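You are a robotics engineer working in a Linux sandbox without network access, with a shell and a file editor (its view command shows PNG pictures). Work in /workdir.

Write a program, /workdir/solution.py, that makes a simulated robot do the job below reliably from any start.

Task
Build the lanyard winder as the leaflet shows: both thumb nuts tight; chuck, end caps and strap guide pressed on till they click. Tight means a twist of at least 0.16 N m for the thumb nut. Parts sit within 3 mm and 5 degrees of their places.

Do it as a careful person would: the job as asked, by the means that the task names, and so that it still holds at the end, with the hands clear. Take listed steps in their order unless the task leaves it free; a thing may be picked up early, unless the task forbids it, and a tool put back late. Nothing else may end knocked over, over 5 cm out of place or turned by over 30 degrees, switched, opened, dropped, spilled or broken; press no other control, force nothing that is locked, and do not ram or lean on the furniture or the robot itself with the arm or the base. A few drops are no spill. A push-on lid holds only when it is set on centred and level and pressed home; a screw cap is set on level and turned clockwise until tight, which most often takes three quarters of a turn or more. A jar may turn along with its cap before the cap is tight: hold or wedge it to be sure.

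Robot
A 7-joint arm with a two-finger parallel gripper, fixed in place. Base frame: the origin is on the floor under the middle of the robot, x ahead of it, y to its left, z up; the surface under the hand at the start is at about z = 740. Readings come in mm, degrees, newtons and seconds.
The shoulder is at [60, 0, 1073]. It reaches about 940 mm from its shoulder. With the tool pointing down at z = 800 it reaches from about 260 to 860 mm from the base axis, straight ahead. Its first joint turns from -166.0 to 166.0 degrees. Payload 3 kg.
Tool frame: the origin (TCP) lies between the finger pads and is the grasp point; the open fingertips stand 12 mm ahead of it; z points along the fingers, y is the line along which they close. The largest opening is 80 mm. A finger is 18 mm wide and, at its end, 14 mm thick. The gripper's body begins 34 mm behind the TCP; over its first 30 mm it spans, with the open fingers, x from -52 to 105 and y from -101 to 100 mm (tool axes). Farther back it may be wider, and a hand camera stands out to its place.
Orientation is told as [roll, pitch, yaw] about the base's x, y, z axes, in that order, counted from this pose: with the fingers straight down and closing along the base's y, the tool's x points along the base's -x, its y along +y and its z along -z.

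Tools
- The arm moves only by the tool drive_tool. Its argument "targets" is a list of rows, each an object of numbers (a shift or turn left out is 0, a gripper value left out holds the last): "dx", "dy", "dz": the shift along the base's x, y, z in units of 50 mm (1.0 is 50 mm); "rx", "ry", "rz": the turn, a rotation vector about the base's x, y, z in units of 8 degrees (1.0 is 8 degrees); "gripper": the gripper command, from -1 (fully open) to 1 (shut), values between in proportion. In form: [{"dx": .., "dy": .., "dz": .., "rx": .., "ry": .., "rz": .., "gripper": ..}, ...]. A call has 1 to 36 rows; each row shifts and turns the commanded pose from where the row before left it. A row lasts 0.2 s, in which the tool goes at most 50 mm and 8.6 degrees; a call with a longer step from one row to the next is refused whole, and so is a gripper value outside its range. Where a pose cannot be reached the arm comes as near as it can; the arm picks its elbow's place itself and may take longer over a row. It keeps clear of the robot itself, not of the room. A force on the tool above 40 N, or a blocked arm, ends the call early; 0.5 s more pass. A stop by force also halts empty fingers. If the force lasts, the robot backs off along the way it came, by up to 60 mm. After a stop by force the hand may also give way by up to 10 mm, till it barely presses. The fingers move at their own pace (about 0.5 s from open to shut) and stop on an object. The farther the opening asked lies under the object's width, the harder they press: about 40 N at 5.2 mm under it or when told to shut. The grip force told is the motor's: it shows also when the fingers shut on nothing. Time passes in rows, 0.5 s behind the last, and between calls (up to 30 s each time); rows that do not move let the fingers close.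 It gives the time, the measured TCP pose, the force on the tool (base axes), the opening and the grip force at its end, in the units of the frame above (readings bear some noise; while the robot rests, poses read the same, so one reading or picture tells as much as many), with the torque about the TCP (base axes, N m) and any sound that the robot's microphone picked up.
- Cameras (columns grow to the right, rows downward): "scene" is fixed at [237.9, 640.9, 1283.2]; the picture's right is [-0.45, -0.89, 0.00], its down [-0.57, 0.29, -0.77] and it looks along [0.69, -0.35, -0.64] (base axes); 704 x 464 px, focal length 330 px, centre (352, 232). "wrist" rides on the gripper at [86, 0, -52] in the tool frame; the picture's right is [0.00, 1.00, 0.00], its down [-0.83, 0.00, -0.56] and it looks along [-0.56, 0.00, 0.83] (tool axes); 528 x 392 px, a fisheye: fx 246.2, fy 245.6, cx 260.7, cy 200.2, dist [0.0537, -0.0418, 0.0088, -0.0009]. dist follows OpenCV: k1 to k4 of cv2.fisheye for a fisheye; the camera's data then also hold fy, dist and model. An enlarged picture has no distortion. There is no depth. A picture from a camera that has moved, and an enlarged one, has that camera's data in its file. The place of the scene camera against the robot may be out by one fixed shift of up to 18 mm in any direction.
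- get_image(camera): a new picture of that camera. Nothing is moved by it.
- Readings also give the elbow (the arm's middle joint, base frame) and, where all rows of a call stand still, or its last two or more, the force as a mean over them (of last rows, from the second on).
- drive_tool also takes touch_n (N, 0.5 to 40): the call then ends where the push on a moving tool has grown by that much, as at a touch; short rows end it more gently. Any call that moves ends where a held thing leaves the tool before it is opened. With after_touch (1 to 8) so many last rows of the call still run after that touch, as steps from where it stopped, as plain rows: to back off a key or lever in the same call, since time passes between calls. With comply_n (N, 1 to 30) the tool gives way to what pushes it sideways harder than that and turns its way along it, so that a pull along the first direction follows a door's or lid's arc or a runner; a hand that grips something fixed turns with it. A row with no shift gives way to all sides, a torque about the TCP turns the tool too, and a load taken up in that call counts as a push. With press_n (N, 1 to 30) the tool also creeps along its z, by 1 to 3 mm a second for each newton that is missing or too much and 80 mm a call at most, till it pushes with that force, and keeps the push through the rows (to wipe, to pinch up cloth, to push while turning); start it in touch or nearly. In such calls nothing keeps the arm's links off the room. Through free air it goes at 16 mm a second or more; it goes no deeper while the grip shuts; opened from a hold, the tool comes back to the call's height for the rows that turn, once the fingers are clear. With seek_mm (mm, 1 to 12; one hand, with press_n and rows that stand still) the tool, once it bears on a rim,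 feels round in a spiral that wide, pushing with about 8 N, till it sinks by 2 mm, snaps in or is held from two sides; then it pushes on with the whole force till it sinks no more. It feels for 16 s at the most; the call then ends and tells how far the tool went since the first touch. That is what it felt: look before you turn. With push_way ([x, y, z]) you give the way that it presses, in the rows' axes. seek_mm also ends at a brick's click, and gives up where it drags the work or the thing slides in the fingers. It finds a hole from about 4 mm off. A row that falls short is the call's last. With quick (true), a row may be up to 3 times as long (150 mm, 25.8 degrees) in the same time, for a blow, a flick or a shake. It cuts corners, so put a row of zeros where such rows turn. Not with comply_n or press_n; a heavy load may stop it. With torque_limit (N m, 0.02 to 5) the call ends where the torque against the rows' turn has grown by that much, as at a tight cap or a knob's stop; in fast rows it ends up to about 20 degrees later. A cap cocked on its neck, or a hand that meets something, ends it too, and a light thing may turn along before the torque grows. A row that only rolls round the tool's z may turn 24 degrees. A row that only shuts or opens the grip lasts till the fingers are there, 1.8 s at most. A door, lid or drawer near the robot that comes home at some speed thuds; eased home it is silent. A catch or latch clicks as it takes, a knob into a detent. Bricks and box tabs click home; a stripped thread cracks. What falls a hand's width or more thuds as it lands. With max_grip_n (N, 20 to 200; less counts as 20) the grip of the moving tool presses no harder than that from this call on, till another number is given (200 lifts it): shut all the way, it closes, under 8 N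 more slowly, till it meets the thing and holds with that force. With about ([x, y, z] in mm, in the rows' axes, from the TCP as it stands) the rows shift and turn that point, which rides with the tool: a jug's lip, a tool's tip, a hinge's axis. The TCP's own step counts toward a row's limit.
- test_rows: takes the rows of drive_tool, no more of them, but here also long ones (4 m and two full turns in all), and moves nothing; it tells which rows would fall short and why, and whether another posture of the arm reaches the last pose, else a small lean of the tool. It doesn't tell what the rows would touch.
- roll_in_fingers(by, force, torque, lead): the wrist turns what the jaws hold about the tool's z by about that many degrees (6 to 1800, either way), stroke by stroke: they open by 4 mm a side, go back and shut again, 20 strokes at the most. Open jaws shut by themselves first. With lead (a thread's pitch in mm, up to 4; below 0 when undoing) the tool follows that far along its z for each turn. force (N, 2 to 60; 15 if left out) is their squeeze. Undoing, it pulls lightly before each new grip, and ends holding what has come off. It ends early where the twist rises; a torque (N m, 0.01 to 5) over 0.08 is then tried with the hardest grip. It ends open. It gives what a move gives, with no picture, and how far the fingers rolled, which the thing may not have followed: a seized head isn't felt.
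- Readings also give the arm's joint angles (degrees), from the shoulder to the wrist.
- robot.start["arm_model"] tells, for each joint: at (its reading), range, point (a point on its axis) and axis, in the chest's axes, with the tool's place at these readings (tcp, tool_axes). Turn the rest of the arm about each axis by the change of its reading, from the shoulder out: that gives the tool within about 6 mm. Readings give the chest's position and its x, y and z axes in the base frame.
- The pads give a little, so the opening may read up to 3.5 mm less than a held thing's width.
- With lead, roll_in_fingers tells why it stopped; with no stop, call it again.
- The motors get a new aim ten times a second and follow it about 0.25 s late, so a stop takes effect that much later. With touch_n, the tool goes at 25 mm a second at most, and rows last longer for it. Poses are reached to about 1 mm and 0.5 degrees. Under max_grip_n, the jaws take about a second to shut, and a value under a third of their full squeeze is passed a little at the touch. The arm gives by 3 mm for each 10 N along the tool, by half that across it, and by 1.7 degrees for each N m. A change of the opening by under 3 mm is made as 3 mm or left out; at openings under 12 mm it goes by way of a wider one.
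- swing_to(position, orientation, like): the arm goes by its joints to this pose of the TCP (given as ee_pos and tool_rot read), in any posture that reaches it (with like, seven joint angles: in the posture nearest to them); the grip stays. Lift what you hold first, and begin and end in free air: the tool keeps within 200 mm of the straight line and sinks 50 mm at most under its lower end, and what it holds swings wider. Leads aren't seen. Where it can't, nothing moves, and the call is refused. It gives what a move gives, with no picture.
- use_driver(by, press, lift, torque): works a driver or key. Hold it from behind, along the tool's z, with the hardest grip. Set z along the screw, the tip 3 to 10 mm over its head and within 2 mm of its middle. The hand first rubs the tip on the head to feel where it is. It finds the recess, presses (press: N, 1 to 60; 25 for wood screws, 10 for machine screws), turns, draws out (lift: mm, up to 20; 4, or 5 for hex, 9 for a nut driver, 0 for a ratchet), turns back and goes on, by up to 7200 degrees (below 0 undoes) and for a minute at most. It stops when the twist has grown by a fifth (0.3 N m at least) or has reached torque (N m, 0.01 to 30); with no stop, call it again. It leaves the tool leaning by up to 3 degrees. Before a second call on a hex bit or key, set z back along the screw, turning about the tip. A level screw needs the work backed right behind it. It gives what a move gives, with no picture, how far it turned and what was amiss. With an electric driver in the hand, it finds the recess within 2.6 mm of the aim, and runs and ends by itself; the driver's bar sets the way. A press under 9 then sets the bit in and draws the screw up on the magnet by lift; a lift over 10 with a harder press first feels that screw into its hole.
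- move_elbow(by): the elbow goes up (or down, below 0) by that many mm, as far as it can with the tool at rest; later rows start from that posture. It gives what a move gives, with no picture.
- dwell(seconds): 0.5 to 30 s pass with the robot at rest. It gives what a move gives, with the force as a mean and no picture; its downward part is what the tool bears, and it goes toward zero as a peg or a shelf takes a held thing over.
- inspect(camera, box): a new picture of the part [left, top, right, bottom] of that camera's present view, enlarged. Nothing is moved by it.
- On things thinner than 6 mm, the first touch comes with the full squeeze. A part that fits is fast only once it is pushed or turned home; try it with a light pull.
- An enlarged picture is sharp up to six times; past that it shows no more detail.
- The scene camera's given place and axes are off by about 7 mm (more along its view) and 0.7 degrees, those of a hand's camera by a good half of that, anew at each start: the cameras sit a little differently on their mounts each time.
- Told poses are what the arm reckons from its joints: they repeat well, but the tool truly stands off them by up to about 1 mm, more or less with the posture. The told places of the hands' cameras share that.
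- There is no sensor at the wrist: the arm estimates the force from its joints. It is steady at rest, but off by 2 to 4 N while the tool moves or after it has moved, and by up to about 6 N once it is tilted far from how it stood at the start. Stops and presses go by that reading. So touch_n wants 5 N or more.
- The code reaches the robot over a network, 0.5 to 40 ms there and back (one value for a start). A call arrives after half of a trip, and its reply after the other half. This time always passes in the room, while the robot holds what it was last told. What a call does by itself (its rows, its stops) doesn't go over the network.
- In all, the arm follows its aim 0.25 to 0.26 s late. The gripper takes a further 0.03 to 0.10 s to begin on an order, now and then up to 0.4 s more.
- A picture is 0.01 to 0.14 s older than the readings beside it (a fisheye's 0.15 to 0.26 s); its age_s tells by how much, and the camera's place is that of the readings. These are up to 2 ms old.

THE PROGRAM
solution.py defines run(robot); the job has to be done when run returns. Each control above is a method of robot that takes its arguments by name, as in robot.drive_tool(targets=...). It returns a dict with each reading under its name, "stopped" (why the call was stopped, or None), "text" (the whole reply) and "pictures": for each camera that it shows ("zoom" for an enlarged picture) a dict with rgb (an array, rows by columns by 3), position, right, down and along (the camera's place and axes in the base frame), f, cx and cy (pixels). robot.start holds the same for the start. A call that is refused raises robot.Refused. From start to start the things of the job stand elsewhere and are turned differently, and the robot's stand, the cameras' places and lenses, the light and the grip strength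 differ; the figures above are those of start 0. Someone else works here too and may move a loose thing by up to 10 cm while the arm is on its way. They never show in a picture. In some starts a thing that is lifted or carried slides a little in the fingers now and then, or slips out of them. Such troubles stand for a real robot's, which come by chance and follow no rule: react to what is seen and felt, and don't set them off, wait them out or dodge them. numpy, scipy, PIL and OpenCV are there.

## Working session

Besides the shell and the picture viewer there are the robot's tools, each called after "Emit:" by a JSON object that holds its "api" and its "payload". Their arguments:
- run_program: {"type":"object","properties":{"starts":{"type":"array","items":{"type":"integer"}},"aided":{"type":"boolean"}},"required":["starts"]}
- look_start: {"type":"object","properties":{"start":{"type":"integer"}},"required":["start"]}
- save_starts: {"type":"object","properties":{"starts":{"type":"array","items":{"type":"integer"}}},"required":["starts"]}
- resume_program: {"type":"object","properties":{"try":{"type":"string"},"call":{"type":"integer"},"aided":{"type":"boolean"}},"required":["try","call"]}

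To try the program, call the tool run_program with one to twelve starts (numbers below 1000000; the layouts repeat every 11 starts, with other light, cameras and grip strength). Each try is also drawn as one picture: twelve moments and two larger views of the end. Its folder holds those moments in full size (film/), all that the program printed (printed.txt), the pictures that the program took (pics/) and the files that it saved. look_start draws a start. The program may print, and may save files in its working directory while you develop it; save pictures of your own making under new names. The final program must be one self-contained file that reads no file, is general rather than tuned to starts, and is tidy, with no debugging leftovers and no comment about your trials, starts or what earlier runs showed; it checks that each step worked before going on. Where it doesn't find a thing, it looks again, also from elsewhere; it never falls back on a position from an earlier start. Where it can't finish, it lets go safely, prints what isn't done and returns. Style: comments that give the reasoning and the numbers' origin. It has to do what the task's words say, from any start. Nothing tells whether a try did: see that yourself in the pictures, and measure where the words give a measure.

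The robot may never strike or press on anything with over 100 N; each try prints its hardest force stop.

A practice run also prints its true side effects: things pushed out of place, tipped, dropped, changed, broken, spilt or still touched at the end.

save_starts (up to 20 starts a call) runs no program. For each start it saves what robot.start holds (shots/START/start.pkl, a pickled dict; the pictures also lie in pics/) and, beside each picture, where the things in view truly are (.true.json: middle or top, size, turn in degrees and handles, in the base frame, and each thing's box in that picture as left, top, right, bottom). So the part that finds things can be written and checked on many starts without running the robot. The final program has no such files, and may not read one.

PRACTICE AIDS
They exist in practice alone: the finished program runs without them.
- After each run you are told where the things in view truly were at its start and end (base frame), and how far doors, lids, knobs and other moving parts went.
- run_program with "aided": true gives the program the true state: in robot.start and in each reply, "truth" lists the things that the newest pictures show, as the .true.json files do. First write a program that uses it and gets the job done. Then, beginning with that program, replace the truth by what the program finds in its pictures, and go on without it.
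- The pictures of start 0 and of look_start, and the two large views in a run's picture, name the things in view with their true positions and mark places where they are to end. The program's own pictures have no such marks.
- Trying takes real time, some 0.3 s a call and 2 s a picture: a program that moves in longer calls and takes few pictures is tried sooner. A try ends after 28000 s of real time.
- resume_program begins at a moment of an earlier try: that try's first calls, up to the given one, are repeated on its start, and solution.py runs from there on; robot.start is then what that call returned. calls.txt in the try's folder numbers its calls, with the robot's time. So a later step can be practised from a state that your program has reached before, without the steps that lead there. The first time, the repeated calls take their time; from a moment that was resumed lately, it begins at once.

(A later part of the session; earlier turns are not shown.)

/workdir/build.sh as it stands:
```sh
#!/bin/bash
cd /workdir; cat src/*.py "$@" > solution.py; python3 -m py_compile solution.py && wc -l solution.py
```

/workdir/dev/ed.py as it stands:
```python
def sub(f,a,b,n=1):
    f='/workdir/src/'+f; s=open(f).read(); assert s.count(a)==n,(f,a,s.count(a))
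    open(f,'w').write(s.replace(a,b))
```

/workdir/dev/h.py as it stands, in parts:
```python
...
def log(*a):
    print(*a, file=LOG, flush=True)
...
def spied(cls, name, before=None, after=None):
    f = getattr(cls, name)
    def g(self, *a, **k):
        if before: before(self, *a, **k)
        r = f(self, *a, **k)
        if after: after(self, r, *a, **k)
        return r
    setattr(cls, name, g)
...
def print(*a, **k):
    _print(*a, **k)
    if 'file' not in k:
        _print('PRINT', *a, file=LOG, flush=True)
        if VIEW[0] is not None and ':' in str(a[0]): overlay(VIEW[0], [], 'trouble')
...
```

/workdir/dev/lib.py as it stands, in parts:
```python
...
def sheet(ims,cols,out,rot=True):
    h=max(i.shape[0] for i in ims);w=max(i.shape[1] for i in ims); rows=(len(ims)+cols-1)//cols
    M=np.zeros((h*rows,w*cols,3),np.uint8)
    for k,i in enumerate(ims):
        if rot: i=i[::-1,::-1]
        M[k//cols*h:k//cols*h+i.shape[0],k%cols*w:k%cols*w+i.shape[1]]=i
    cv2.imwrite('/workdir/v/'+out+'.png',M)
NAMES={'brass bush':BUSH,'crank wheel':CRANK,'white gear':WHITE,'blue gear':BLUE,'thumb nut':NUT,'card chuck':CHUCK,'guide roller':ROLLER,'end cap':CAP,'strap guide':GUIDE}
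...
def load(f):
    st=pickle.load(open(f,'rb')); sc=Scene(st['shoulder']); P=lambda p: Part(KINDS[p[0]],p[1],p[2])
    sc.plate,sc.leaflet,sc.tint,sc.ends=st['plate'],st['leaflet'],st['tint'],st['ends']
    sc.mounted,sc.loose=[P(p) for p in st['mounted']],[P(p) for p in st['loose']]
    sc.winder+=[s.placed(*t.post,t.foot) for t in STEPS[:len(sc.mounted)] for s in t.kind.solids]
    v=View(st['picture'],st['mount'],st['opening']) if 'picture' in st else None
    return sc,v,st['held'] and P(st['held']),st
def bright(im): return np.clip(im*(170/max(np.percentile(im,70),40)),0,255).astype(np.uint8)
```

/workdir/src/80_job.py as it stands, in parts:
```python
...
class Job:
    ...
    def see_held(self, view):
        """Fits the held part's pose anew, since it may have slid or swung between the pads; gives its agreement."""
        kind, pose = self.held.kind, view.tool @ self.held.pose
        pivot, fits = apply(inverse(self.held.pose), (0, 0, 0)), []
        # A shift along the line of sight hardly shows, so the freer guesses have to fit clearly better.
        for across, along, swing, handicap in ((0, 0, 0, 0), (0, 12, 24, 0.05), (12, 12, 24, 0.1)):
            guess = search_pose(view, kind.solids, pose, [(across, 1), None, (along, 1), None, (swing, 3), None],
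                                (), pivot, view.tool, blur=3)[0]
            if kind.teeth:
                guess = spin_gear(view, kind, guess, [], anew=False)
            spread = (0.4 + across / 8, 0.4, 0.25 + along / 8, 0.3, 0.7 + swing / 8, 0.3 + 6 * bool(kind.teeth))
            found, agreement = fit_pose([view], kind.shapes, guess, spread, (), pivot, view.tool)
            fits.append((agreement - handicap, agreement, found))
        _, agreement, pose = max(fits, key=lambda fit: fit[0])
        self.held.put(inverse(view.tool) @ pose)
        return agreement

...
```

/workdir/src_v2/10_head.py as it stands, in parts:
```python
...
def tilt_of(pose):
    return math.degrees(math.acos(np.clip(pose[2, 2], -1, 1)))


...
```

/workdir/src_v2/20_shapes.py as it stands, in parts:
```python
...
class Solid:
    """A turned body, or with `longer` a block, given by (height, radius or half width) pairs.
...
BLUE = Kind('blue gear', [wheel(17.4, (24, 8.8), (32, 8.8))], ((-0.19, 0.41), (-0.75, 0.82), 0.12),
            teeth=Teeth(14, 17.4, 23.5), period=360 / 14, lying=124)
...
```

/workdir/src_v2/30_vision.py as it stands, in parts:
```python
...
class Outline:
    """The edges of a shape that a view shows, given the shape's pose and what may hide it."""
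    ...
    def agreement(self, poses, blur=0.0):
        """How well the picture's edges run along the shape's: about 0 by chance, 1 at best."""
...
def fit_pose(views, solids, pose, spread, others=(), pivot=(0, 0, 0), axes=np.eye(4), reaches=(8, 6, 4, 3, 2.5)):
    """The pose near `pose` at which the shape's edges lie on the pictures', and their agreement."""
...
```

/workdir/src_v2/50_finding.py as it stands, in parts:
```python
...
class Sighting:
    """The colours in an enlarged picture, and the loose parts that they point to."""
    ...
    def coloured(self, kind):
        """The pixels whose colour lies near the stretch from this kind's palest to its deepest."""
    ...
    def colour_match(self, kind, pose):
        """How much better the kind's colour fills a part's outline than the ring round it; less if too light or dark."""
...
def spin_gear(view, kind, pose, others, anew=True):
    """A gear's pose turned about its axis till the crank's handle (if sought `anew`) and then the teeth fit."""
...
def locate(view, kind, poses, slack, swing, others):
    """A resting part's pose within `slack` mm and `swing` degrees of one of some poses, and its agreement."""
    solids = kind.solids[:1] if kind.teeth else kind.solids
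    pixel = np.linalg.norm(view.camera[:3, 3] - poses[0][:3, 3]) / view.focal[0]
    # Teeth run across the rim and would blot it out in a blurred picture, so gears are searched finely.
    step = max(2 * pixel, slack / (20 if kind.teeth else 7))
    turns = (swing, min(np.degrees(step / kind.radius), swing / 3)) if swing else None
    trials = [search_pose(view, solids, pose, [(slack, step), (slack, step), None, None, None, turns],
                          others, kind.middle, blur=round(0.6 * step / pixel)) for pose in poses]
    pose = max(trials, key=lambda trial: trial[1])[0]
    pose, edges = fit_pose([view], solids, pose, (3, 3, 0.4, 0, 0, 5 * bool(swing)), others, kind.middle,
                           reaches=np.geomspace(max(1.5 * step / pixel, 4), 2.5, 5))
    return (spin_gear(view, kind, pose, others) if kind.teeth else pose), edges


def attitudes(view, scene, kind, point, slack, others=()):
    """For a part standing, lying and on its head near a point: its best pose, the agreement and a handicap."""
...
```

```bash
cd /workdir && cat > dev/d14.py <<'EOF'
exec(open('dev/lib.py').read())
R='runs/027_start50/'
fs=sorted(glob.glob(R+'v*_z.pkl'))
ims=[]
for f in fs:
    n=int(f.split('/v')[-1].split('_')[0])
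    if n not in (410,411,412,413,414,534,535,536,537,538,540,541,542,543,544,545,546,555,554,553) : continue
    sc,v,h,st=load(f)
    S=Sighting(v,sc,h); m=S.coloured(BLUE)
    im=bright(v.rgb[...,::-1]); im=cv2.resize(im,(400,400)); mm=cv2.resize(np.uint8(m)*255,(400,400))
    blue=(v.rgb[...,2].astype(int)>v.rgb[...,0]*1.5)
    t=S.tints[blue]
    print(n,sc.tint,len(t),np.percentile(t,[10,50,90],axis=0).T.ravel() if len(t) else '', m.sum())
    ims+=[im,cv2.cvtColor(mm,cv2.COLOR_GRAY2BGR)]
sheet(ims,4,'a')
EOF
python dev/d14.py
```

```text
542 [ 0.07 -0.16] 23247 [-0.53 -0.4  -0.23  0.42  0.54  0.62] 24743
555 [ 0.08 -0.17] 39520 [-0.56 -0.35 -0.26  0.45  0.55  0.69] 40141
```

View /workdir/v/a.png

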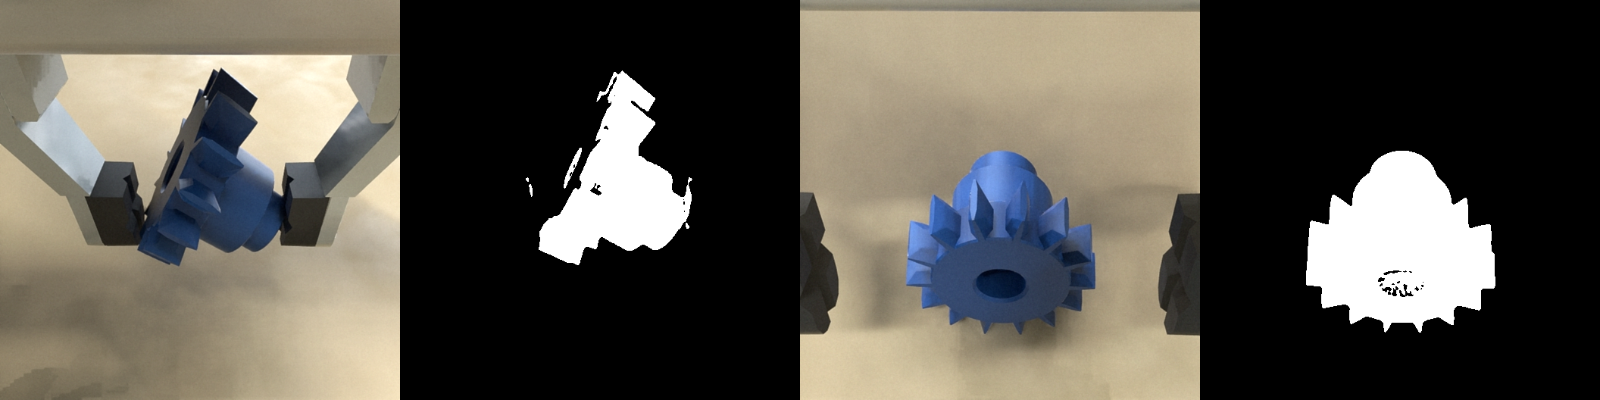

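```bash
cd /workdir && ls runs/027_start50/v[3-6]*_z.pkl | sed 's/.*\/v//; s/_z.pkl//' | tr '\n' ' '; python - <<'EOF'
import cv2,numpy as np
ims=[cv2.resize(cv2.imread('/workdir/runs/027_start50/'+f),(600,600)) for f in ('o414_pick.png','o537_pick.png','o555_trouble.png','o585_pick.png')]
cv2.imwrite('/workdir/v/b.png',np.vstack([np.hstack(ims[:2]),np.hstack(ims[2:])]))
EOF
```

```text
306 314 320 330 338 341 346 358 361 364 367 370 373 379 390 398 402 408 421 424 427 430 433 436 439 442 445 448 451 454 457 460 463 466 469 472 475 478 481 484 487 490 493 496 499 502 505 508 511 514 517 520 523 526 531 542 550 555 560 563 566 569 572 575 590 598 603 615 623 627 632 644 647 650 653 656 659 664 675 683 687 690 695 
```

View /workdir/v/b.png

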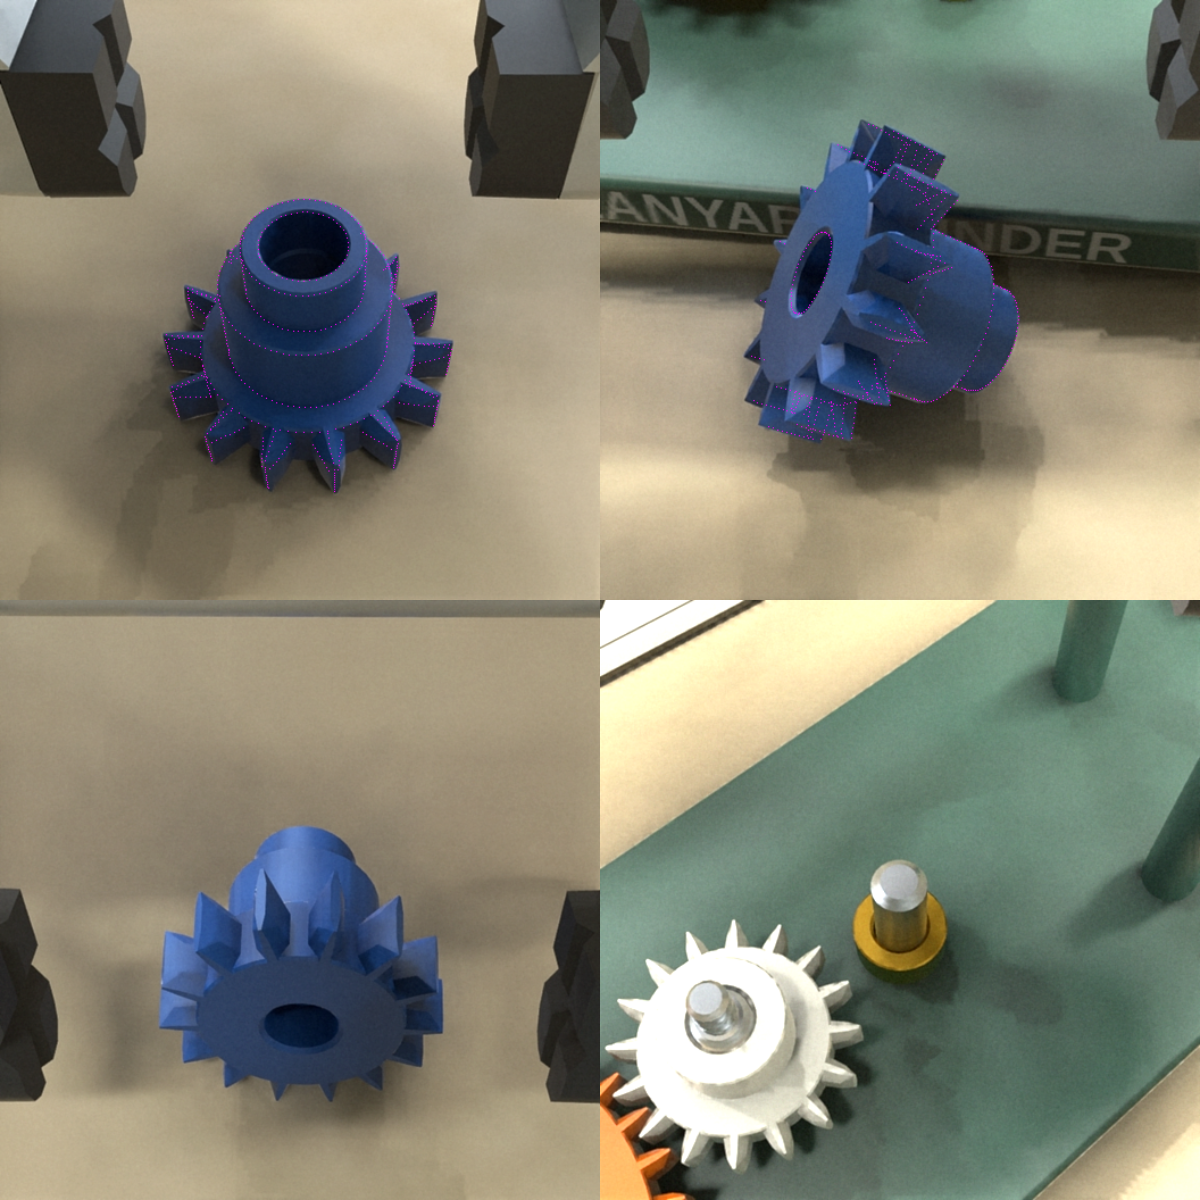

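```bash
cd /workdir && cat > dev/d15.py <<'EOF'
exec(open('dev/lib.py').read())
import re
for R in sorted(glob.glob('runs/02[2-7]_*/')):
    L=open(R+'log.txt').read().split('\n'); last=None; pend=None
    for l in L:
        m=re.match(r'  #(\d+) inspect',l)
        if m:
            last=int(m.group(1))
            if pend:
                todo=[pend+('close',)]; pend=None
            else: continue
        elif l.startswith('pick ') and re.match(r'pick (blue gear|white gear|crank wheel)',l):
            m=re.match(r'pick (\w+ \w+) \[(.*?)\]',l); pend=(NAMES[m.group(1)],np.array(m.group(2).split(),float)); todo=[pend+('far',)]
        else: continue
        for k,pt,tag in todo:
            try: sc,v,h,st=load(R+'v%03d_z.pkl'%last)
            except Exception: continue
            out=''
            for off in (0,):
              for pose,e,hc in attitudes(v,sc,k,pt+off,6):
                o=Outline(v,k.shapes,pose); t=Outline(v,[k.teeth],pose,[(k.solids,pose)])
                out+=' | t%3.0f %.2f all %.2f teeth %.2f'%(tilt_of(pose),e,o.agreement([pose])[0],t.agreement([pose])[0])
            print(R[5:-1],last,k.name[:5],tag.ljust(5),out,flush=True)
EOF
python dev/d15.py | sort -k3,4 -s
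```

```text
022_start44 177 blue  close  | t  0 0.69 all 0.64 teeth 0.55 | t124 0.29 all 0.10 teeth 0.03 | t180 0.34 all 0.14 teeth 0.00
022_start62 197 blue  close  | t  0 0.70 all 0.59 teeth 0.45 | t124 0.29 all 0.10 teeth 0.02 | t180 0.36 all 0.11 teeth -0.05
023_start45 223 blue  close  | t  0 0.72 all 0.63 teeth 0.51 | t124 0.34 all 0.10 teeth 0.01 | t180 0.34 all 0.13 teeth -0.02
023_start46 209 blue  close  | t  0 0.71 all 0.65 teeth 0.59 | t124 0.29 all 0.10 teeth 0.03 | t180 0.39 all 0.14 teeth 0.00
023_start52 244 blue  close  | t  0 0.74 all 0.62 teeth 0.47 | t124 0.19 all 0.10 teeth 0.05 | t180 0.33 all 0.11 teeth -0.04
024_start47 288 blue  close  | t  0 0.68 all 0.65 teeth 0.59 | t124 0.33 all 0.11 teeth 0.01 | t180 0.44 all 0.15 teeth -0.00
024_start48 209 blue  close  | t  0 0.65 all 0.57 teeth 0.48 | t124 0.20 all 0.05 teeth 0.01 | t180 0.32 all 0.15 teeth 0.02
024_start49 219 blue  close  | t  0 0.68 all 0.58 teeth 0.45 | t124 0.23 all 0.12 teeth 0.07 | t180 0.29 all 0.16 teeth 0.05
024_start49 244 blue  close  | t  0 0.69 all 0.59 teeth 0.46 | t124 0.28 all 0.10 teeth 0.03 | t180 0.35 all 0.12 teeth -0.02
026_start20 411 blue  close  | t  0 0.76 all 0.66 teeth 0.54 | t124 0.31 all 0.10 teeth 0.02 | t180 0.46 all 0.20 teeth 0.06
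027_start50 408 blue  close  | t  0 0.65 all 0.61 teeth 0.56 | t124 0.17 all 0.08 teeth 0.05 | t180 0.40 all 0.15 teeth 0.00
027_start50 531 blue  close  | t  0 0.15 all 0.08 teeth -0.04 | t124 0.48 all 0.36 teeth 0.27 | t180 0.21 all 0.10 teeth 0.06
027_start50 555 blue  close  | t  0 0.14 all 0.10 teeth 0.05 | t124 0.39 all 0.39 teeth 0.38 | t180 0.19 all 0.06 teeth 0.03
027_start50 590 blue  close  | t  0 0.10 all 0.04 teeth -0.03 | t124 0.22 all 0.14 teeth 0.07 | t180 0.09 all -0.02 teeth -0.05
027_start50 603 blue  close  | t  0 0.67 all 0.61 teeth 0.55 | t124 0.35 all 0.11 teeth 0.00 | t180 0.45 all 0.12 teeth -0.04
022_start44 172 blue  far    | t  0 0.54 all 0.55 teeth 0.59 | t124 0.35 all 0.08 teeth -0.08 | t180 0.58 all 0.17 teeth -0.00
022_start62 192 blue  far    | t  0 0.59 all 0.60 teeth 0.60 | t124 0.40 all 0.11 teeth -0.04 | t180 0.60 all 0.17 teeth -0.04
023_start45 218 blue  far    | t  0 0.59 all 0.62 teeth 0.66 | t124 0.36 all 0.14 teeth -0.01 | t180 0.68 all 0.22 teeth -0.02
023_start46 204 blue  far    | t  0 0.53 all 0.53 teeth 0.53 | t124 0.41 all 0.11 teeth -0.07 | t180 0.54 all 0.21 teeth 0.02
023_start52 239 blue  far    | t  0 0.59 all 0.64 teeth 0.71 | t124 0.29 all 0.12 teeth 0.01 | t180 0.60 all 0.20 teeth -0.01
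024_start47 283 blue  far    | t  0 0.54 all 0.56 teeth 0.57 | t124 0.34 all 0.14 teeth -0.01 | t180 0.65 all 0.16 teeth -0.07
024_start48 204 blue  far    | t  0 0.52 all 0.57 teeth 0.59 | t124 0.29 all 0.06 teeth -0.06 | t180 0.51 all 0.19 teeth 0.03
024_start49 214 blue  far    | t  0 0.67 all 0.64 teeth 0.61 | t124 0.44 all 0.12 teeth -0.03 | t180 0.47 all 0.22 teeth 0.04
024_start49 239 blue  far    | t  0 0.51 all 0.56 teeth 0.65 | t124 0.27 all 0.07 teeth -0.09 | t180 0.57 all 0.17 teeth -0.05
026_start20 406 blue  far    | t  0 0.50 all 0.56 teeth 0.62 | t124 0.36 all 0.07 teeth -0.09 | t180 0.53 all 0.21 teeth 0.03
027_start50 402 blue  far    | t  0 0.49 all 0.56 teeth 0.55 | t124 0.29 all 0.11 teeth -0.02 | t180 0.61 all 0.15 teeth -0.08
027_start50 526 blue  far    | t  0 0.21 all 0.15 teeth 0.08 | t124 0.48 all 0.41 teeth 0.36 | t180 0.35 all 0.12 teeth 0.03
027_start50 550 blue  far    | t  0 0.21 all 0.09 teeth -0.06 | t124 0.44 all 0.50 teeth 0.52 | t180 0.14 all 0.06 teeth -0.00
027_start50 575 blue  far    | t  0 0.00 all 0.00 teeth 0.00 | t124 0.00 all 0.00 teeth 0.00 | t180 0.00 all 0.00 teeth 0.00
027_start50 598 blue  far    | t  0 0.57 all 0.58 teeth 0.56 | t124 0.31 all 0.08 teeth -0.07 | t180 0.64 all 0.17 teeth -0.05
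022_start44 125 crank close  | t  0 0.60 all 0.67 teeth 0.64
022_start62 131 crank close  | t  0 0.57 all 0.69 teeth 0.71
023_start45 142 crank close  | t  0 0.64 all 0.66 teeth 0.62
023_start45 167 crank close  | t  0 0.68 all 0.69 teeth 0.68
023_start46 155 crank close  | t  0 0.60 all 0.65 teeth 0.60
023_start52 141 crank close  | t  0 0.72 all 0.66 teeth 0.61
023_start52 166 crank close  | t  0 0.65 all 0.68 teeth 0.66
024_start47 143 crank close  | t  0 0.59 all 0.59 teeth 0.53
024_start47 168 crank close  | t  0 0.68 all 0.69 teeth 0.67
024_start47 187 crank close  | t  0 0.65 all 0.70 teeth 0.68
024_start47 231 crank close  | t  0 0.67 all 0.70 teeth 0.68
024_start48 129 crank close  | t  0 0.57 all 0.63 teeth 0.61
024_start48 154 crank close  | t  0 0.59 all 0.64 teeth 0.65
024_start49 129 crank close  | t  0 0.75 all 0.52 teeth 0.42
024_start49 135 crank close  | t  0 0.60 all 0.64 teeth 0.62
024_start49 141 crank close  | t  0 0.77 all 0.60 teeth 0.49
024_start49 165 crank close  | t  0 0.69 all 0.69 teeth 0.65
026_start20 264 crank close  | t  0 0.61 all 0.69 teeth 0.67
026_start20 296 crank close  | t  0 0.31 all 0.27 teeth 0.26
026_start20 318 crank close  | t  0 0.31 all 0.28 teeth 0.26
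027_start50 260 crank close  | t  0 0.63 all 0.67 teeth 0.64
027_start50 306 crank close  | t  0 0.00 all 0.00 teeth 0.00
027_start50 320 crank close  | t  0 0.69 all 0.68 teeth 0.67
022_start44 120 crank far    | t  0 0.65 all 0.68 teeth 0.62
022_start62 126 crank far    | t  0 0.59 all 0.69 teeth 0.68
023_start45 137 crank far    | t  0 0.64 all 0.70 teeth 0.66
023_start45 162 crank far    | t  0 0.68 all 0.66 teeth 0.61
023_start46 150 crank far    | t  0 0.67 all 0.65 teeth 0.57
023_start52 136 crank far    | t  0 0.65 all 0.72 teeth 0.72
023_start52 161 crank far    | t  0 0.59 all 0.68 teeth 0.65
024_start47 138 crank far    | t  0 0.62 all 0.68 teeth 0.66
024_start47 163 crank far    | t  0 0.67 all 0.65 teeth 0.60
024_start47 182 crank far    | t  0 0.63 all 0.63 teeth 0.58
024_start47 226 crank far    | t  0 0.62 all 0.64 teeth 0.58
024_start48 124 crank far    | t  0 0.60 all 0.65 teeth 0.64
024_start48 149 crank far    | t  0 0.61 all 0.62 teeth 0.59
024_start49 124 crank far    | t  0 0.64 all 0.68 teeth 0.61
024_start49 129 crank far    | t  0 0.75 all 0.52 teeth 0.42
024_start49 135 crank far    | t  0 0.60 all 0.64 teeth 0.62
024_start49 160 crank far    | t  0 0.63 all 0.63 teeth 0.62
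026_start20 259 crank far    | t  0 0.59 all 0.65 teeth 0.63
026_start20 291 crank far    | t  0 0.50 all 0.37 teeth 0.27
026_start20 313 crank far    | t  0 0.49 all 0.37 teeth 0.28
027_start50 255 crank far    | t  0 0.65 all 0.62 teeth 0.51
027_start50 291 crank far    | t  0 0.46 all 0.17 teeth 0.06
027_start50 314 crank far    | t  0 0.66 all 0.64 teeth 0.61
022_start44 150 white close  | t  0 0.70 all 0.57 teeth 0.46 | t134 0.47 all 0.11 teeth 0.06 | t180 0.39 all 0.14 teeth 0.04
022_start62 157 white close  | t  0 0.04 all 0.03 teeth 0.01 | t134 0.08 all 0.01 teeth -0.00 | t180 0.06 all -0.00 teeth -0.02
022_start62 170 white close  | t  0 0.71 all 0.53 teeth 0.39 | t134 0.26 all 0.07 teeth 0.04 | t180 0.40 all 0.16 teeth 0.07
023_start45 194 white close  | t  0 0.72 all 0.56 teeth 0.43 | t134 0.38 all 0.07 teeth 0.05 | t180 0.36 all 0.16 teeth 0.07
023_start46 181 white close  | t  0 0.60 all 0.51 teeth 0.43 | t134 0.51 all 0.12 teeth 0.07 | t180 0.32 all 0.13 teeth 0.04
023_start52 192 white close  | t  0 0.65 all 0.51 teeth 0.36 | t134 0.34 all 0.11 teeth 0.05 | t180 0.11 all 0.03 teeth -0.02
023_start52 217 white close  | t  0 0.71 all 0.54 teeth 0.41 | t134 0.45 all 0.14 teeth 0.09 | t180 0.38 all 0.13 teeth 0.02
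024_start47 257 white close  | t  0 0.67 all 0.57 teeth 0.48 | t134 0.49 all 0.10 teeth 0.06 | t180 0.37 all 0.13 teeth 0.04
024_start48 181 white close  | t  0 0.71 all 0.57 teeth 0.46 | t134 0.48 all 0.16 teeth 0.12 | t180 0.38 all 0.16 teeth 0.07
024_start49 192 white close  | t  0 0.71 all 0.56 teeth 0.44 | t134 0.33 all 0.06 teeth -0.01 | t180 0.33 all 0.14 teeth 0.06
026_start20 331 white close  | t  0 0.78 all 0.62 teeth 0.53 | t134 0.29 all 0.09 teeth -0.01 | t180 0.66 all 0.31 teeth 0.22
026_start20 355 white close  | t  0 0.76 all 0.62 teeth 0.50 | t134 0.45 all 0.03 teeth -0.02 | t180 0.38 all 0.15 teeth 0.08
026_start20 384 white close  | t  0 0.69 all 0.53 teeth 0.41 | t134 0.22 all 0.07 teeth 0.02 | t180 0.35 all 0.14 teeth 0.07
027_start50 346 white close  | t  0 0.67 all 0.58 teeth 0.50 | t134 0.51 all 0.06 teeth -0.00 | t180 0.37 all 0.15 teeth 0.06
027_start50 379 white close  | t  0 0.62 all 0.51 teeth 0.42 | t134 0.48 all 0.11 teeth 0.06 | t180 0.31 all 0.12 teeth 0.04
022_start44 145 white far    | t  0 0.63 all 0.65 teeth 0.64 | t134 0.33 all 0.06 teeth -0.04 | t180 0.65 all 0.44 teeth 0.38
022_start62 151 white far    | t  0 0.67 all 0.63 teeth 0.55 | t134 0.33 all 0.09 teeth -0.01 | t180 0.66 all 0.43 teeth 0.34
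022_start62 165 white far    | t  0 0.72 all 0.68 teeth 0.59 | t134 0.43 all 0.10 teeth -0.02 | t180 0.66 all 0.43 teeth 0.34
023_start45 189 white far    | t  0 0.75 all 0.71 teeth 0.59 | t134 0.32 all 0.12 teeth 0.03 | t180 0.64 all 0.47 teeth 0.41
023_start46 176 white far    | t  0 0.61 all 0.57 teeth 0.49 | t134 0.41 all 0.09 teeth -0.03 | t180 0.47 all 0.40 teeth 0.37
023_start52 187 white far    | t  0 0.77 all 0.66 teeth 0.56 | t134 0.39 all 0.09 teeth -0.02 | t180 0.40 all 0.18 teeth 0.03
023_start52 212 white far    | t  0 0.57 all 0.63 teeth 0.62 | t134 0.36 all 0.05 teeth -0.09 | t180 0.63 all 0.35 teeth 0.25
024_start47 252 white far    | t  0 0.70 all 0.68 teeth 0.60 | t134 0.41 all 0.11 teeth 0.00 | t180 0.50 all 0.44 teeth 0.39
024_start48 175 white far    | t  0 0.73 all 0.66 teeth 0.59 | t134 0.39 all 0.12 teeth 0.03 | t180 0.60 all 0.44 teeth 0.42
024_start49 187 white far    | t  0 0.74 all 0.64 teeth 0.52 | t134 0.37 all 0.08 teeth -0.03 | t180 0.59 all 0.43 teeth 0.38
026_start20 325 white far    | t  0 0.71 all 0.66 teeth 0.57 | t134 0.20 all 0.05 teeth 0.01 | t180 0.35 all 0.15 teeth 0.03
026_start20 350 white far    | t  0 0.66 all 0.64 teeth 0.60 | t134 0.33 all 0.09 teeth -0.00 | t180 0.54 all 0.41 teeth 0.37
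026_start20 379 white far    | t  0 0.67 all 0.62 teeth 0.52 | t134 0.39 all 0.07 teeth -0.05 | t180 0.63 all 0.37 teeth 0.30
027_start50 341 white far    | t  0 0.70 all 0.66 teeth 0.59 | t134 0.41 all 0.08 teeth -0.03 | t180 0.67 all 0.39 teeth 0.28
027_start50 373 white far    | t  0 0.64 all 0.64 teeth 0.56 | t134 0.42 all 0.09 teeth -0.04 | t180 0.57 all 0.33 teeth 0.23
```

```bash
cd /workdir && cat > dev/d16.py <<'EOF'
exec(open('dev/lib.py').read())
for R,n,k,pt in [('027_start50',531,BLUE,(532,-4)),('027_start50',555,BLUE,(506,316)),('027_start50',526,BLUE,(532,-4)),('027_start50',550,BLUE,(506,316)),('027_start50',424,BLUE,(532,-4)),('027_start50',430,BLUE,(532,-4)),('027_start50',560,BLUE,(506,316)),('027_start50',402,BLUE,(503,303)),('027_start50',408,BLUE,(503,303))]:
    sc,v,h,st=load('runs/%s/v%03d_z.pkl'%(R,n)); out=''
    S=Sighting(v,sc)
    for pose,e,hc in attitudes(v,sc,k,np.r_[pt,750],6):
        t=time.time(); p2,e2=fit_pose([v],k.shapes,pose,(1,1,1,2,2,1),(),k.middle,reaches=(4,3,2.5)); t=time.time()-t
        b=[Solid([(0, 17.4), (10, 17.4), (10, 12.9), (24, 12.9), (24, 8.8), (32, 8.8)], mouth=6.3, socket=6.3),k.teeth]
        out+=' | t%3.0f %.2f all %.2f refit %.2f foot %.2f col %.2f'%(tilt_of(pose),e,Outline(v,k.shapes,pose).agreement([pose])[0],e2,Outline(v,b,p2).agreement([p2])[0],S.colour_match(k,pose))
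    print(n,out,'%.2f'%t)
EOF
python dev/d16.py
```

```text
531  | t  0 0.15 all 0.07 refit 0.08 foot 0.08 col 0.43 | t124 0.48 all 0.37 refit 0.38 foot 0.34 col 0.94 | t180 0.21 all 0.10 refit 0.11 foot 0.10 col 0.64 0.03
555  | t  0 0.16 all 0.11 refit 0.10 foot 0.09 col 0.70 | t124 0.39 all 0.39 refit 0.39 foot 0.36 col 0.91 | t180 0.27 all 0.09 refit 0.08 foot 0.07 col 0.59 0.03
526  | t  0 0.20 all 0.15 refit 0.14 foot 0.13 col 0.58 | t124 0.49 all 0.42 refit 0.39 foot 0.38 col 0.92 | t180 0.35 all 0.13 refit 0.12 foot 0.12 col 0.65 0.01
550  | t  0 0.22 all 0.09 refit 0.08 foot 0.08 col 0.64 | t124 0.43 all 0.51 refit 0.50 foot 0.46 col 0.87 | t180 0.12 all 0.01 refit -0.01 foot -0.02 col 0.53 0.01
424  | t  0 0.26 all 0.11 refit 0.10 foot 0.12 col 0.60 | t124 0.42 all 0.35 refit 0.35 foot 0.33 col 0.91 | t180 0.51 all 0.12 refit 0.09 foot 0.14 col 0.67 0.01
430  | t  0 0.19 all 0.10 refit 0.08 foot 0.09 col 0.71 | t124 0.43 all 0.46 refit 0.47 foot 0.45 col 0.89 | t180 0.25 all 0.07 refit 0.10 foot 0.07 col 0.56 0.01
560  | t  0 0.28 all 0.12 refit 0.12 foot 0.11 col 0.61 | t124 0.48 all 0.38 refit 0.39 foot 0.39 col 0.85 | t180 0.26 all 0.07 refit 0.06 foot 0.07 col 0.60 0.01
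402  | t  0 0.49 all 0.56 refit 0.57 foot 0.50 col 0.74 | t124 0.36 all 0.11 refit 0.15 foot 0.12 col 0.67 | t180 0.63 all 0.16 refit 0.15 foot 0.14 col 0.58 0.02
408  | t  0 0.65 all 0.61 refit 0.61 foot 0.56 col 0.82 | t124 0.18 all 0.07 refit 0.10 foot 0.07 col 0.62 | t180 0.41 all 0.15 refit 0.18 foot 0.15 col 0.52 0.03
```

```bash
cd /workdir && W=200 ./lg 027 | awk '/===== thumb nut on gear post 2/,/===== roller on roller post 1/' | grep -v '^  #' | sed "s/('end cap[^)]*))//g; s/('roller[^)]*))//g; s/('strap[^)]*))//g" | cut -c1-170 | tail -n +14 | head -90
```

```text
winder_in 0.59 [ 0.14 -0.51  0.38]
see_mounted uvz [-31.61  -0.55  52.54] tilt 0.0 yaw 0.0 above 1.85 agree 0.10
take_in [('thumb nut', [687.0, 49.0, 748.0], 0, (1.09))]
take_in [('thumb nut', [692.0, 60.0, 755.0], 90, (0.79))]
    aim reset [ 2.19 -1.97  3.98  0.18 -0.35 -0.2 ]
    aim reset [-2.4   1.1  -4.8  -0.18  0.37  0.2 ]
take_in []
take_in []
take_in [('thumb nut', [723.0, 72.0, 755.0], 90, (0.78))]
take_in []
take_in [, ('thumb nut', [722.0, 71.0, 755.0], 90, (0.96))]
pick thumb nut [721.21  70.76 757.79] lean 20 cost 37 drop
picked True [721.21  70.76 757.79]
see_held 0.4969427775924141 shift [-4.81 -0.26  4.1 ] turn [ 0.01  5.94 -0.03]
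take_in [('thumb nut', [503.0, 343.0, 755.0], 90, (0.9))]
pick thumb nut [502.57 342.94 754.7 ] lean 45 cost 16 drop
picked True [503.69 341.93 754.93]
see_held 0.43704020376712743 shift [ 0.29  0.36 -0.01] turn [-0.01  0.14 -0.02]
take_in [('thumb nut', [482.0, 371.0, 748.0], 0, (1.27))]
pick thumb nut [481.65 370.54 747.62] lean 0 cost 8 
picked True [481.52 370.52 747.98]
see_held 0.8556488663834938 shift [-0.17 -0.33 -0.08] turn [-0.02  0.11 -0.  ]
winder_in 0.65 [ 0.24 -0.47  0.47]
lined up thumb nut on gear post 2 uvz [-31.56  -0.47  50.77] tilt 0.0 yaw 80.0 home z 807.6
winder_in 0.68 [ 0.36 -0.46  0.29]
see_mounted uvz [-31.5   -0.31  58.2 ] tilt 0.0 yaw 0.0 above 7.62 agree 0.86
winder_in 0.66 [ 0.32 -0.43  0.39]
see_mounted uvz [-31.54  -0.27  58.26] tilt 0.0 yaw 0.1 above -0.04 agree 0.86
PRINT OK thumb nut on gear post 2 206 s
===== chuck on the blue gear real 1000 cpu 176
take_in [('chuck', [508.0, -489.0, 753.0], 108, (1.29)), ]
pick chuck [ 507.72 -488.96  752.51] lean 0 cost 4 drop
picked True [ 507.72 -488.22  752.34]
see_held 0.8091602990771953 shift [-0.15 -0.29  0.13] turn [-0.02  0.07  0.05]
take_in [('chuck', [480.0, 369.0, 752.0], 108, (1.26))]
pick chuck [480.38 369.25 752.46] lean 0 cost 5 drop
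picked True [480.86 369.59 752.16]
see_held 0.7926765262530807 shift [-0.46 -0.24 -0.15] turn [-0.04  0.02  0.12]
take_in [('chuck', [480.0, 369.0, 752.0], 108, (1.29))]
pick chuck [480.14 368.98 752.48] lean 30 cost 38 drop
picked True [480.64 368.98 752.26]
see_held 0.8614503763899365 shift [-0.01 -0.3   0.07] turn [ 0.04  0.18 -0.02]
take_in [('chuck', [495.0, 369.0, 761.0], 0, (1.24))]
pick chuck [494.63 368.62 761.09] lean 0 cost 19 
picked True [494.84 368.76 760.88]
PRINT INJECT chuck [-156.  -57.   95.] row 7 of 14
PRINT chuck on the blue gear: the chuck left the fingers
winder_in 0.73 [ 0.05 -0.01 -0.2 ]
take_in [('chuck', [544.0, 221.0, 761.0], 0, (1.23))]
===== chuck on the blue gear real 1132 cpu 199
winder_in 0.69 [-0.12 -0.08 -0.46]
see_mounted uvz [13.78 -0.16 48.66] tilt 0.0 yaw -44.7 above 0.12 agree 0.13
winder_in 0.69 [-0.3  -0.22 -0.24]
see_mounted uvz [13.63 -0.06 47.65] tilt 0.0 yaw -38.5 above -1.11 agree 0.13
winder_in 0.75 [ 0.04 -0.64 -0.19]
see_mounted uvz [13.93 -0.62 50.41] tilt 0.0 yaw -29.8 above 1.60 agree 0.11
take_in [('chuck', [544.0, 221.0, 761.0], 0, (1.15))]
pick chuck [543.9  220.92 761.06] lean 45 cost 32 drop
picked True [543.88 221.21 761.15]
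see_held 0.563834128117289 shift [-16.47   0.1   -0.09] turn [  0.02 -13.96  -0.  ]
take_in [('chuck', [474.0, 366.0, 761.0], 0, (1.27))]
pick chuck [474.46 366.05 761.08] lean 0 cost 19 
picked True [474.67 366.05 760.88]
see_held 0.8509782878000495 shift [-0.29 -0.31 -0.07] turn [-0.11 -0.1   0.02]
winder_in 0.66 [ 0.1  -0.31 -0.04]
lined up chuck on the blue gear uvz [14.   -0.31 48.96] tilt 0.0 yaw -179.9 home z 823.3
winder_in 0.71 [-0.31 -0.42 -0.18]
see_mounted uvz [13.58 -0.51 48.87] tilt 0.0 yaw -0.1 above 0.05 agree 0.86
PRINT OK chuck on the blue gear 232 s
===== roller on roller post 1 real 1230 cpu 209
```

```bash
cd /workdir && W=200 ./lg 027 | grep -B3 -A3 "STOP" | grep -E "STOP|=====" | cut -c1-260 | grep -v "touch_n: [5-8]" | head -20; grep -n "40 N\|above 40" runs/027_start50/log.txt | cut -c1-250 | head
```

```text
  #991 d {10 touch_n: 14} t1394 P620.7 -4.0 824.3 R-0.2 0.0 0.0 F-0.3 -0.7 -0.9 T0.13 -0.01 -0.04 w11.9/33 STOP stopped in row 7: the force on the tool changed by as much as was asked; the commanded p
  #992 d {13 touch_n: 22} t1397 P620.3 -4.4 823.4 R0.2 0.2 -0.1 F-0.8 -0.3 -0.1 T0.08 0.04 -0.06 w11.9/32 STOP heard: snap | stopped in row 9: the force on the tool changed by as much as was asked; th
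  #993 d {9 touch_n: 12} t1398 P620.4 -3.9 823.4 R0.2 0.2 0.0 F-0.8 0.3 -0.3 T0.06 -0.01 -0.09 w11.9/32 STOP stopped in row 6: the force on the tool changed by as much as was asked; the commanded pose
  #1024 d {3 press_n: 8 seek_mm: 5 push_way: 0 0 -1} t1444 P589.2 -68.6 861.3 R-0.2 0.4 -30.0 F-0.5 -1.2 -1.0 T0.14 -0.11 0.05 w26.2/31 STOP the tool went since the first touch: [3.6, -4.1, -10.9] | s
  #1026 d {3 press_n: 8 seek_mm: 5 push_way: 0 0 -1} t1455 P590.0 -67.9 855.2 R-1.4 0.3 -30.1 F0.9 -1.6 -2.5 T0.33 0.03 0.05 w26.2/31 STOP the tool went since the first touch: [0.9, 0.7, -6.0] | stopp
  #1028 d {3 press_n: 14 seek_mm: 5 push_way: 0 0 -1} t1462 P590.2 -67.5 844.5 R-2.5 0.3 -30.3 F1.1 -0.6 -2.7 T-0.12 0.1 0.05 w26.2/31 STOP the tool went since the first touch: [-0.2, 0.5, -9.2] | sto
  #1030 d {3 press_n: 20 seek_mm: 5 push_way: 0 0 -1} t1464 P590.3 -67.3 834.2 R-2.5 0.3 -30.3 F0.9 -1.7 -1.6 T0.22 0.05 -0.03 w26.2/31 STOP stops so far: 2, the hardest at 40 N | stopped in row 3: th
  #1203 d {3 press_n: 8 seek_mm: 5 push_way: 0 0 -1} t1694 P590.4 -114.9 828.5 R-0.1 0.1 49.9 F1.0 -0.3 -1.7 T0.08 -0.02 -0.08 w21.4/33 STOP the tool went since the first touch: [0.3, 0.4, -36.3] | st
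  #1315 d {10 touch_n: 14} t1842 P590.2 -67.0 857.6 R0.2 -0.2 0.1 F-0.3 -1.3 -0.3 T0.07 -0.08 0.02 w15.0/33 STOP stops so far: 2, the hardest at 40 N | stopped in row 7: the force on the tool changed 
  #1316 d {13 touch_n: 22} t1845 P590.0 -66.8 856.3 R0.2 0.3 0.0 F-0.6 -1.2 -0.5 T0.05 -0.07 0.0 w15.0/33 STOP heard: snap | stops so far: 2, the hardest at 40 N | stopped in row 9: the force on the t
  #1317 d {9 touch_n: 12} t1846 P590.1 -66.8 856.4 R0.2 0.3 0.0 F-0.6 -0.8 -0.5 T0.02 -0.06 0.02 w15.0/33 STOP stops so far: 2, the hardest at 40 N | stopped in row 6: the force on the tool changed by
  #1417 d {10 touch_n: 14} t1985 P647.7 -90.8 856.7 R0.2 5.3 9.8 F1.2 -0.2 -0.8 T0.07 -0.13 0.12 w15.0/33 STOP heard: snap | stops so far: 2, the hardest at 40 N | stopped in row 7: the force on the t
  #1418 d {9 touch_n: 12} t1987 P647.6 -90.8 856.7 R0.1 5.1 9.8 F0.9 -0.3 -1.0 T0.07 -0.07 0.11 w15.0/33 STOP stops so far: 2, the hardest at 40 N | stopped in row 7: the force on the tool changed by 
  #1504 d {10 touch_n: 14} t2093 P590.4 -114.9 857.6 R-0.2 0.2 40.2 F0.4 -1.7 -1.1 T0.36 0.0 0.11 w15.0/33 STOP stops so far: 2, the hardest at 40 N | stopped in row 8: the force on the tool changed b
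  #1505 d {13 touch_n: 22} t2095 P590.5 -114.6 856.5 R-0.1 0.1 40.2 F-1.3 0.5 -0.3 T0.37 0.01 0.12 w15.0/33 STOP heard: snap | stops so far: 2, the hardest at 40 N | stopped in row 9: the force on the
  #1506 d {9 touch_n: 12} t2097 P590.3 -114.7 856.5 R-0.2 0.1 40.2 F0.7 -0.9 -1.3 T0.29 0.0 0.13 w15.0/33 STOP stops so far: 2, the hardest at 40 N | stopped in row 6: the force on the tool changed by
  #1599 d {10 touch_n: 14} t2223 P648.4 -142.7 831.7 R0.3 -9.8 90.2 F-0.8 0.0 -0.4 T0.22 -0.08 0.13 w20.1/33 STOP stops so far: 2, the hardest at 40 N | stopped in row 7: the force on the tool changed
  #1600 d {13 touch_n: 22} t2225 P648.2 -142.3 830.5 R0.1 -9.9 90.2 F-3.9 1.4 1.0 T0.35 -0.22 0.12 w20.1/33 STOP heard: snap | stops so far: 2, the hardest at 40 N | stopped in row 9: the force on the
  #1601 d {9 touch_n: 12} t2227 P648.2 -142.3 830.5 R0.1 -9.8 90.2 F-0.3 -0.6 -0.9 T0.31 -0.18 0.15 w20.1/33 STOP stops so far: 2, the hardest at 40 N | stopped in row 6: the force on the tool changed
1405:  #1028 d {3 press_n: 14 seek_mm: 5 push_way: 0 0 -1} t1462 P590.2 -67.5 844.5 R-2.5 0.3 -30.3 F1.1 -0.6 -2.7 T-0.12 0.1 0.05 w26.2/31 STOP the tool went since the first touch: [-0.2, 0.5, -9.2] | stops so far: 1, the hardest at 40 N | stopped i
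1406:  #1029 d {9 touch_n: 7} t1463 P590.2 -67.4 842.7 R-2.5 0.4 -30.3 F0.8 0.1 -1.9 T0.06 0.07 0.05 w26.2/31 STOP stops so far: 1, the hardest at 40 N | stopped in row 4: the force on the tool changed by as much as was asked; the commanded pose now 
1407:  #1030 d {3 press_n: 20 seek_mm: 5 push_way: 0 0 -1} t1464 P590.3 -67.3 834.2 R-2.5 0.3 -30.3 F0.9 -1.7 -1.6 T0.22 0.05 -0.03 w26.2/31 STOP stops so far: 2, the hardest at 40 N | stopped in row 3: the force on the tool passed its limit at 40 N 
1408:  #1031 d {1 max_grip_n: 200} t1466 P590.2 -67.3 834.1 R-2.5 0.3 -30.3 F0.3 -1.7 -1.7 T0.23 0.04 -0.04 w35.4/0  stops so far: 2, the hardest at 40 N @j [4, 22, -10, 130, 3, 31, 22]
1409:  #1032 d {7} t1468 P590.2 -67.3 878.0 R-2.5 0.3 -30.3 F0.8 1.7 -4.0 T-0.09 0.1 -0.02 w35.4/0  stops so far: 2, the hardest at 40 N @j [4, 16, -11, 130, 1, 36, 23]
1410:  #1033 d {1 max_grip_n: 200} t1468 P590.2 -67.3 878.0 R-2.5 0.3 -30.2 F0.8 1.7 -4.1 T-0.09 0.07 -0.01 w50.3/0  stops so far: 2, the hardest at 40 N @j [4, 16, -11, 130, 1, 36, 23]
1411:  #1034 dwell {seconds: 0.5} t1470 P590.2 -67.3 878.0 R-2.5 0.3 -30.3 F0.7 1.8 -4.0 T-0.1 0.1 -0.02 w50.3/0  stops so far: 2, the hardest at 40 N @j [4, 16, -11, 130, 1, 36, 23]
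1418:  #1036 d {5} t1471 P580.7 -238.0 947.9 R0.2 10.0 -24.2 F0.0 -0.3 -3.4 T0.01 0.01 0.03 w50.3/0  stops so far: 2, the hardest at 40 N @j [-10, 18, -15, 112, 5, 60, -4]
1419:  #1037 dwell {seconds: 0.5} t1472 P580.6 -237.6 947.7 R0.0 9.9 -24.3 F0.2 -0.2 -2.9 T0.0 0.01 0.04 w50.3/0  stops so far: 2, the hardest at 40 N @j [-10, 18, -15, 112, 5, 60, -4]
1423:  #1039 d {1 max_grip_n: 200} t1474 P580.6 -237.6 947.7 R0.0 9.9 -24.3 F0.3 -0.2 -2.9 T0.0 0.01 0.07 w41.1/0  stops so far: 2, the hardest at 40 N @j [-10, 18, -15, 112, 5, 60, -4]
```

```bash
cd /workdir && cat > /tmp/e2.py <<'EOF'
import sys; sys.path.insert(0, 'dev')
from ed import sub
sub('50_finding.py', """    return (spin_gear(view, kind, pose, others) if kind.teeth else pose), edges
""", """    if kind.teeth:
        pose = spin_gear(view, kind, pose, others)
        edges = max(edges, Outline(view, kind.shapes, pose, others).agreement([pose])[0])
    return pose, edges
""")
EOF
python /tmp/e2.py && cat >> dev/h.py <<'EOF'
spied(Job, 'drag', before=lambda self, part, t, way: log('drag', part.kind.name, part.middle, way, 'lean %.0f' % (180 - tilt_of(t.tool))))
_fa = find_askew
def find_askew(views, scene, kind, spot):
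    r = _fa(views, scene, kind, spot); log('find_askew', kind.name, spot, r and (r.middle, round(tilt_of(r.pose)))); return r
EOF
./build.sh dev/h.py
```

```text
2146 solution.py
```

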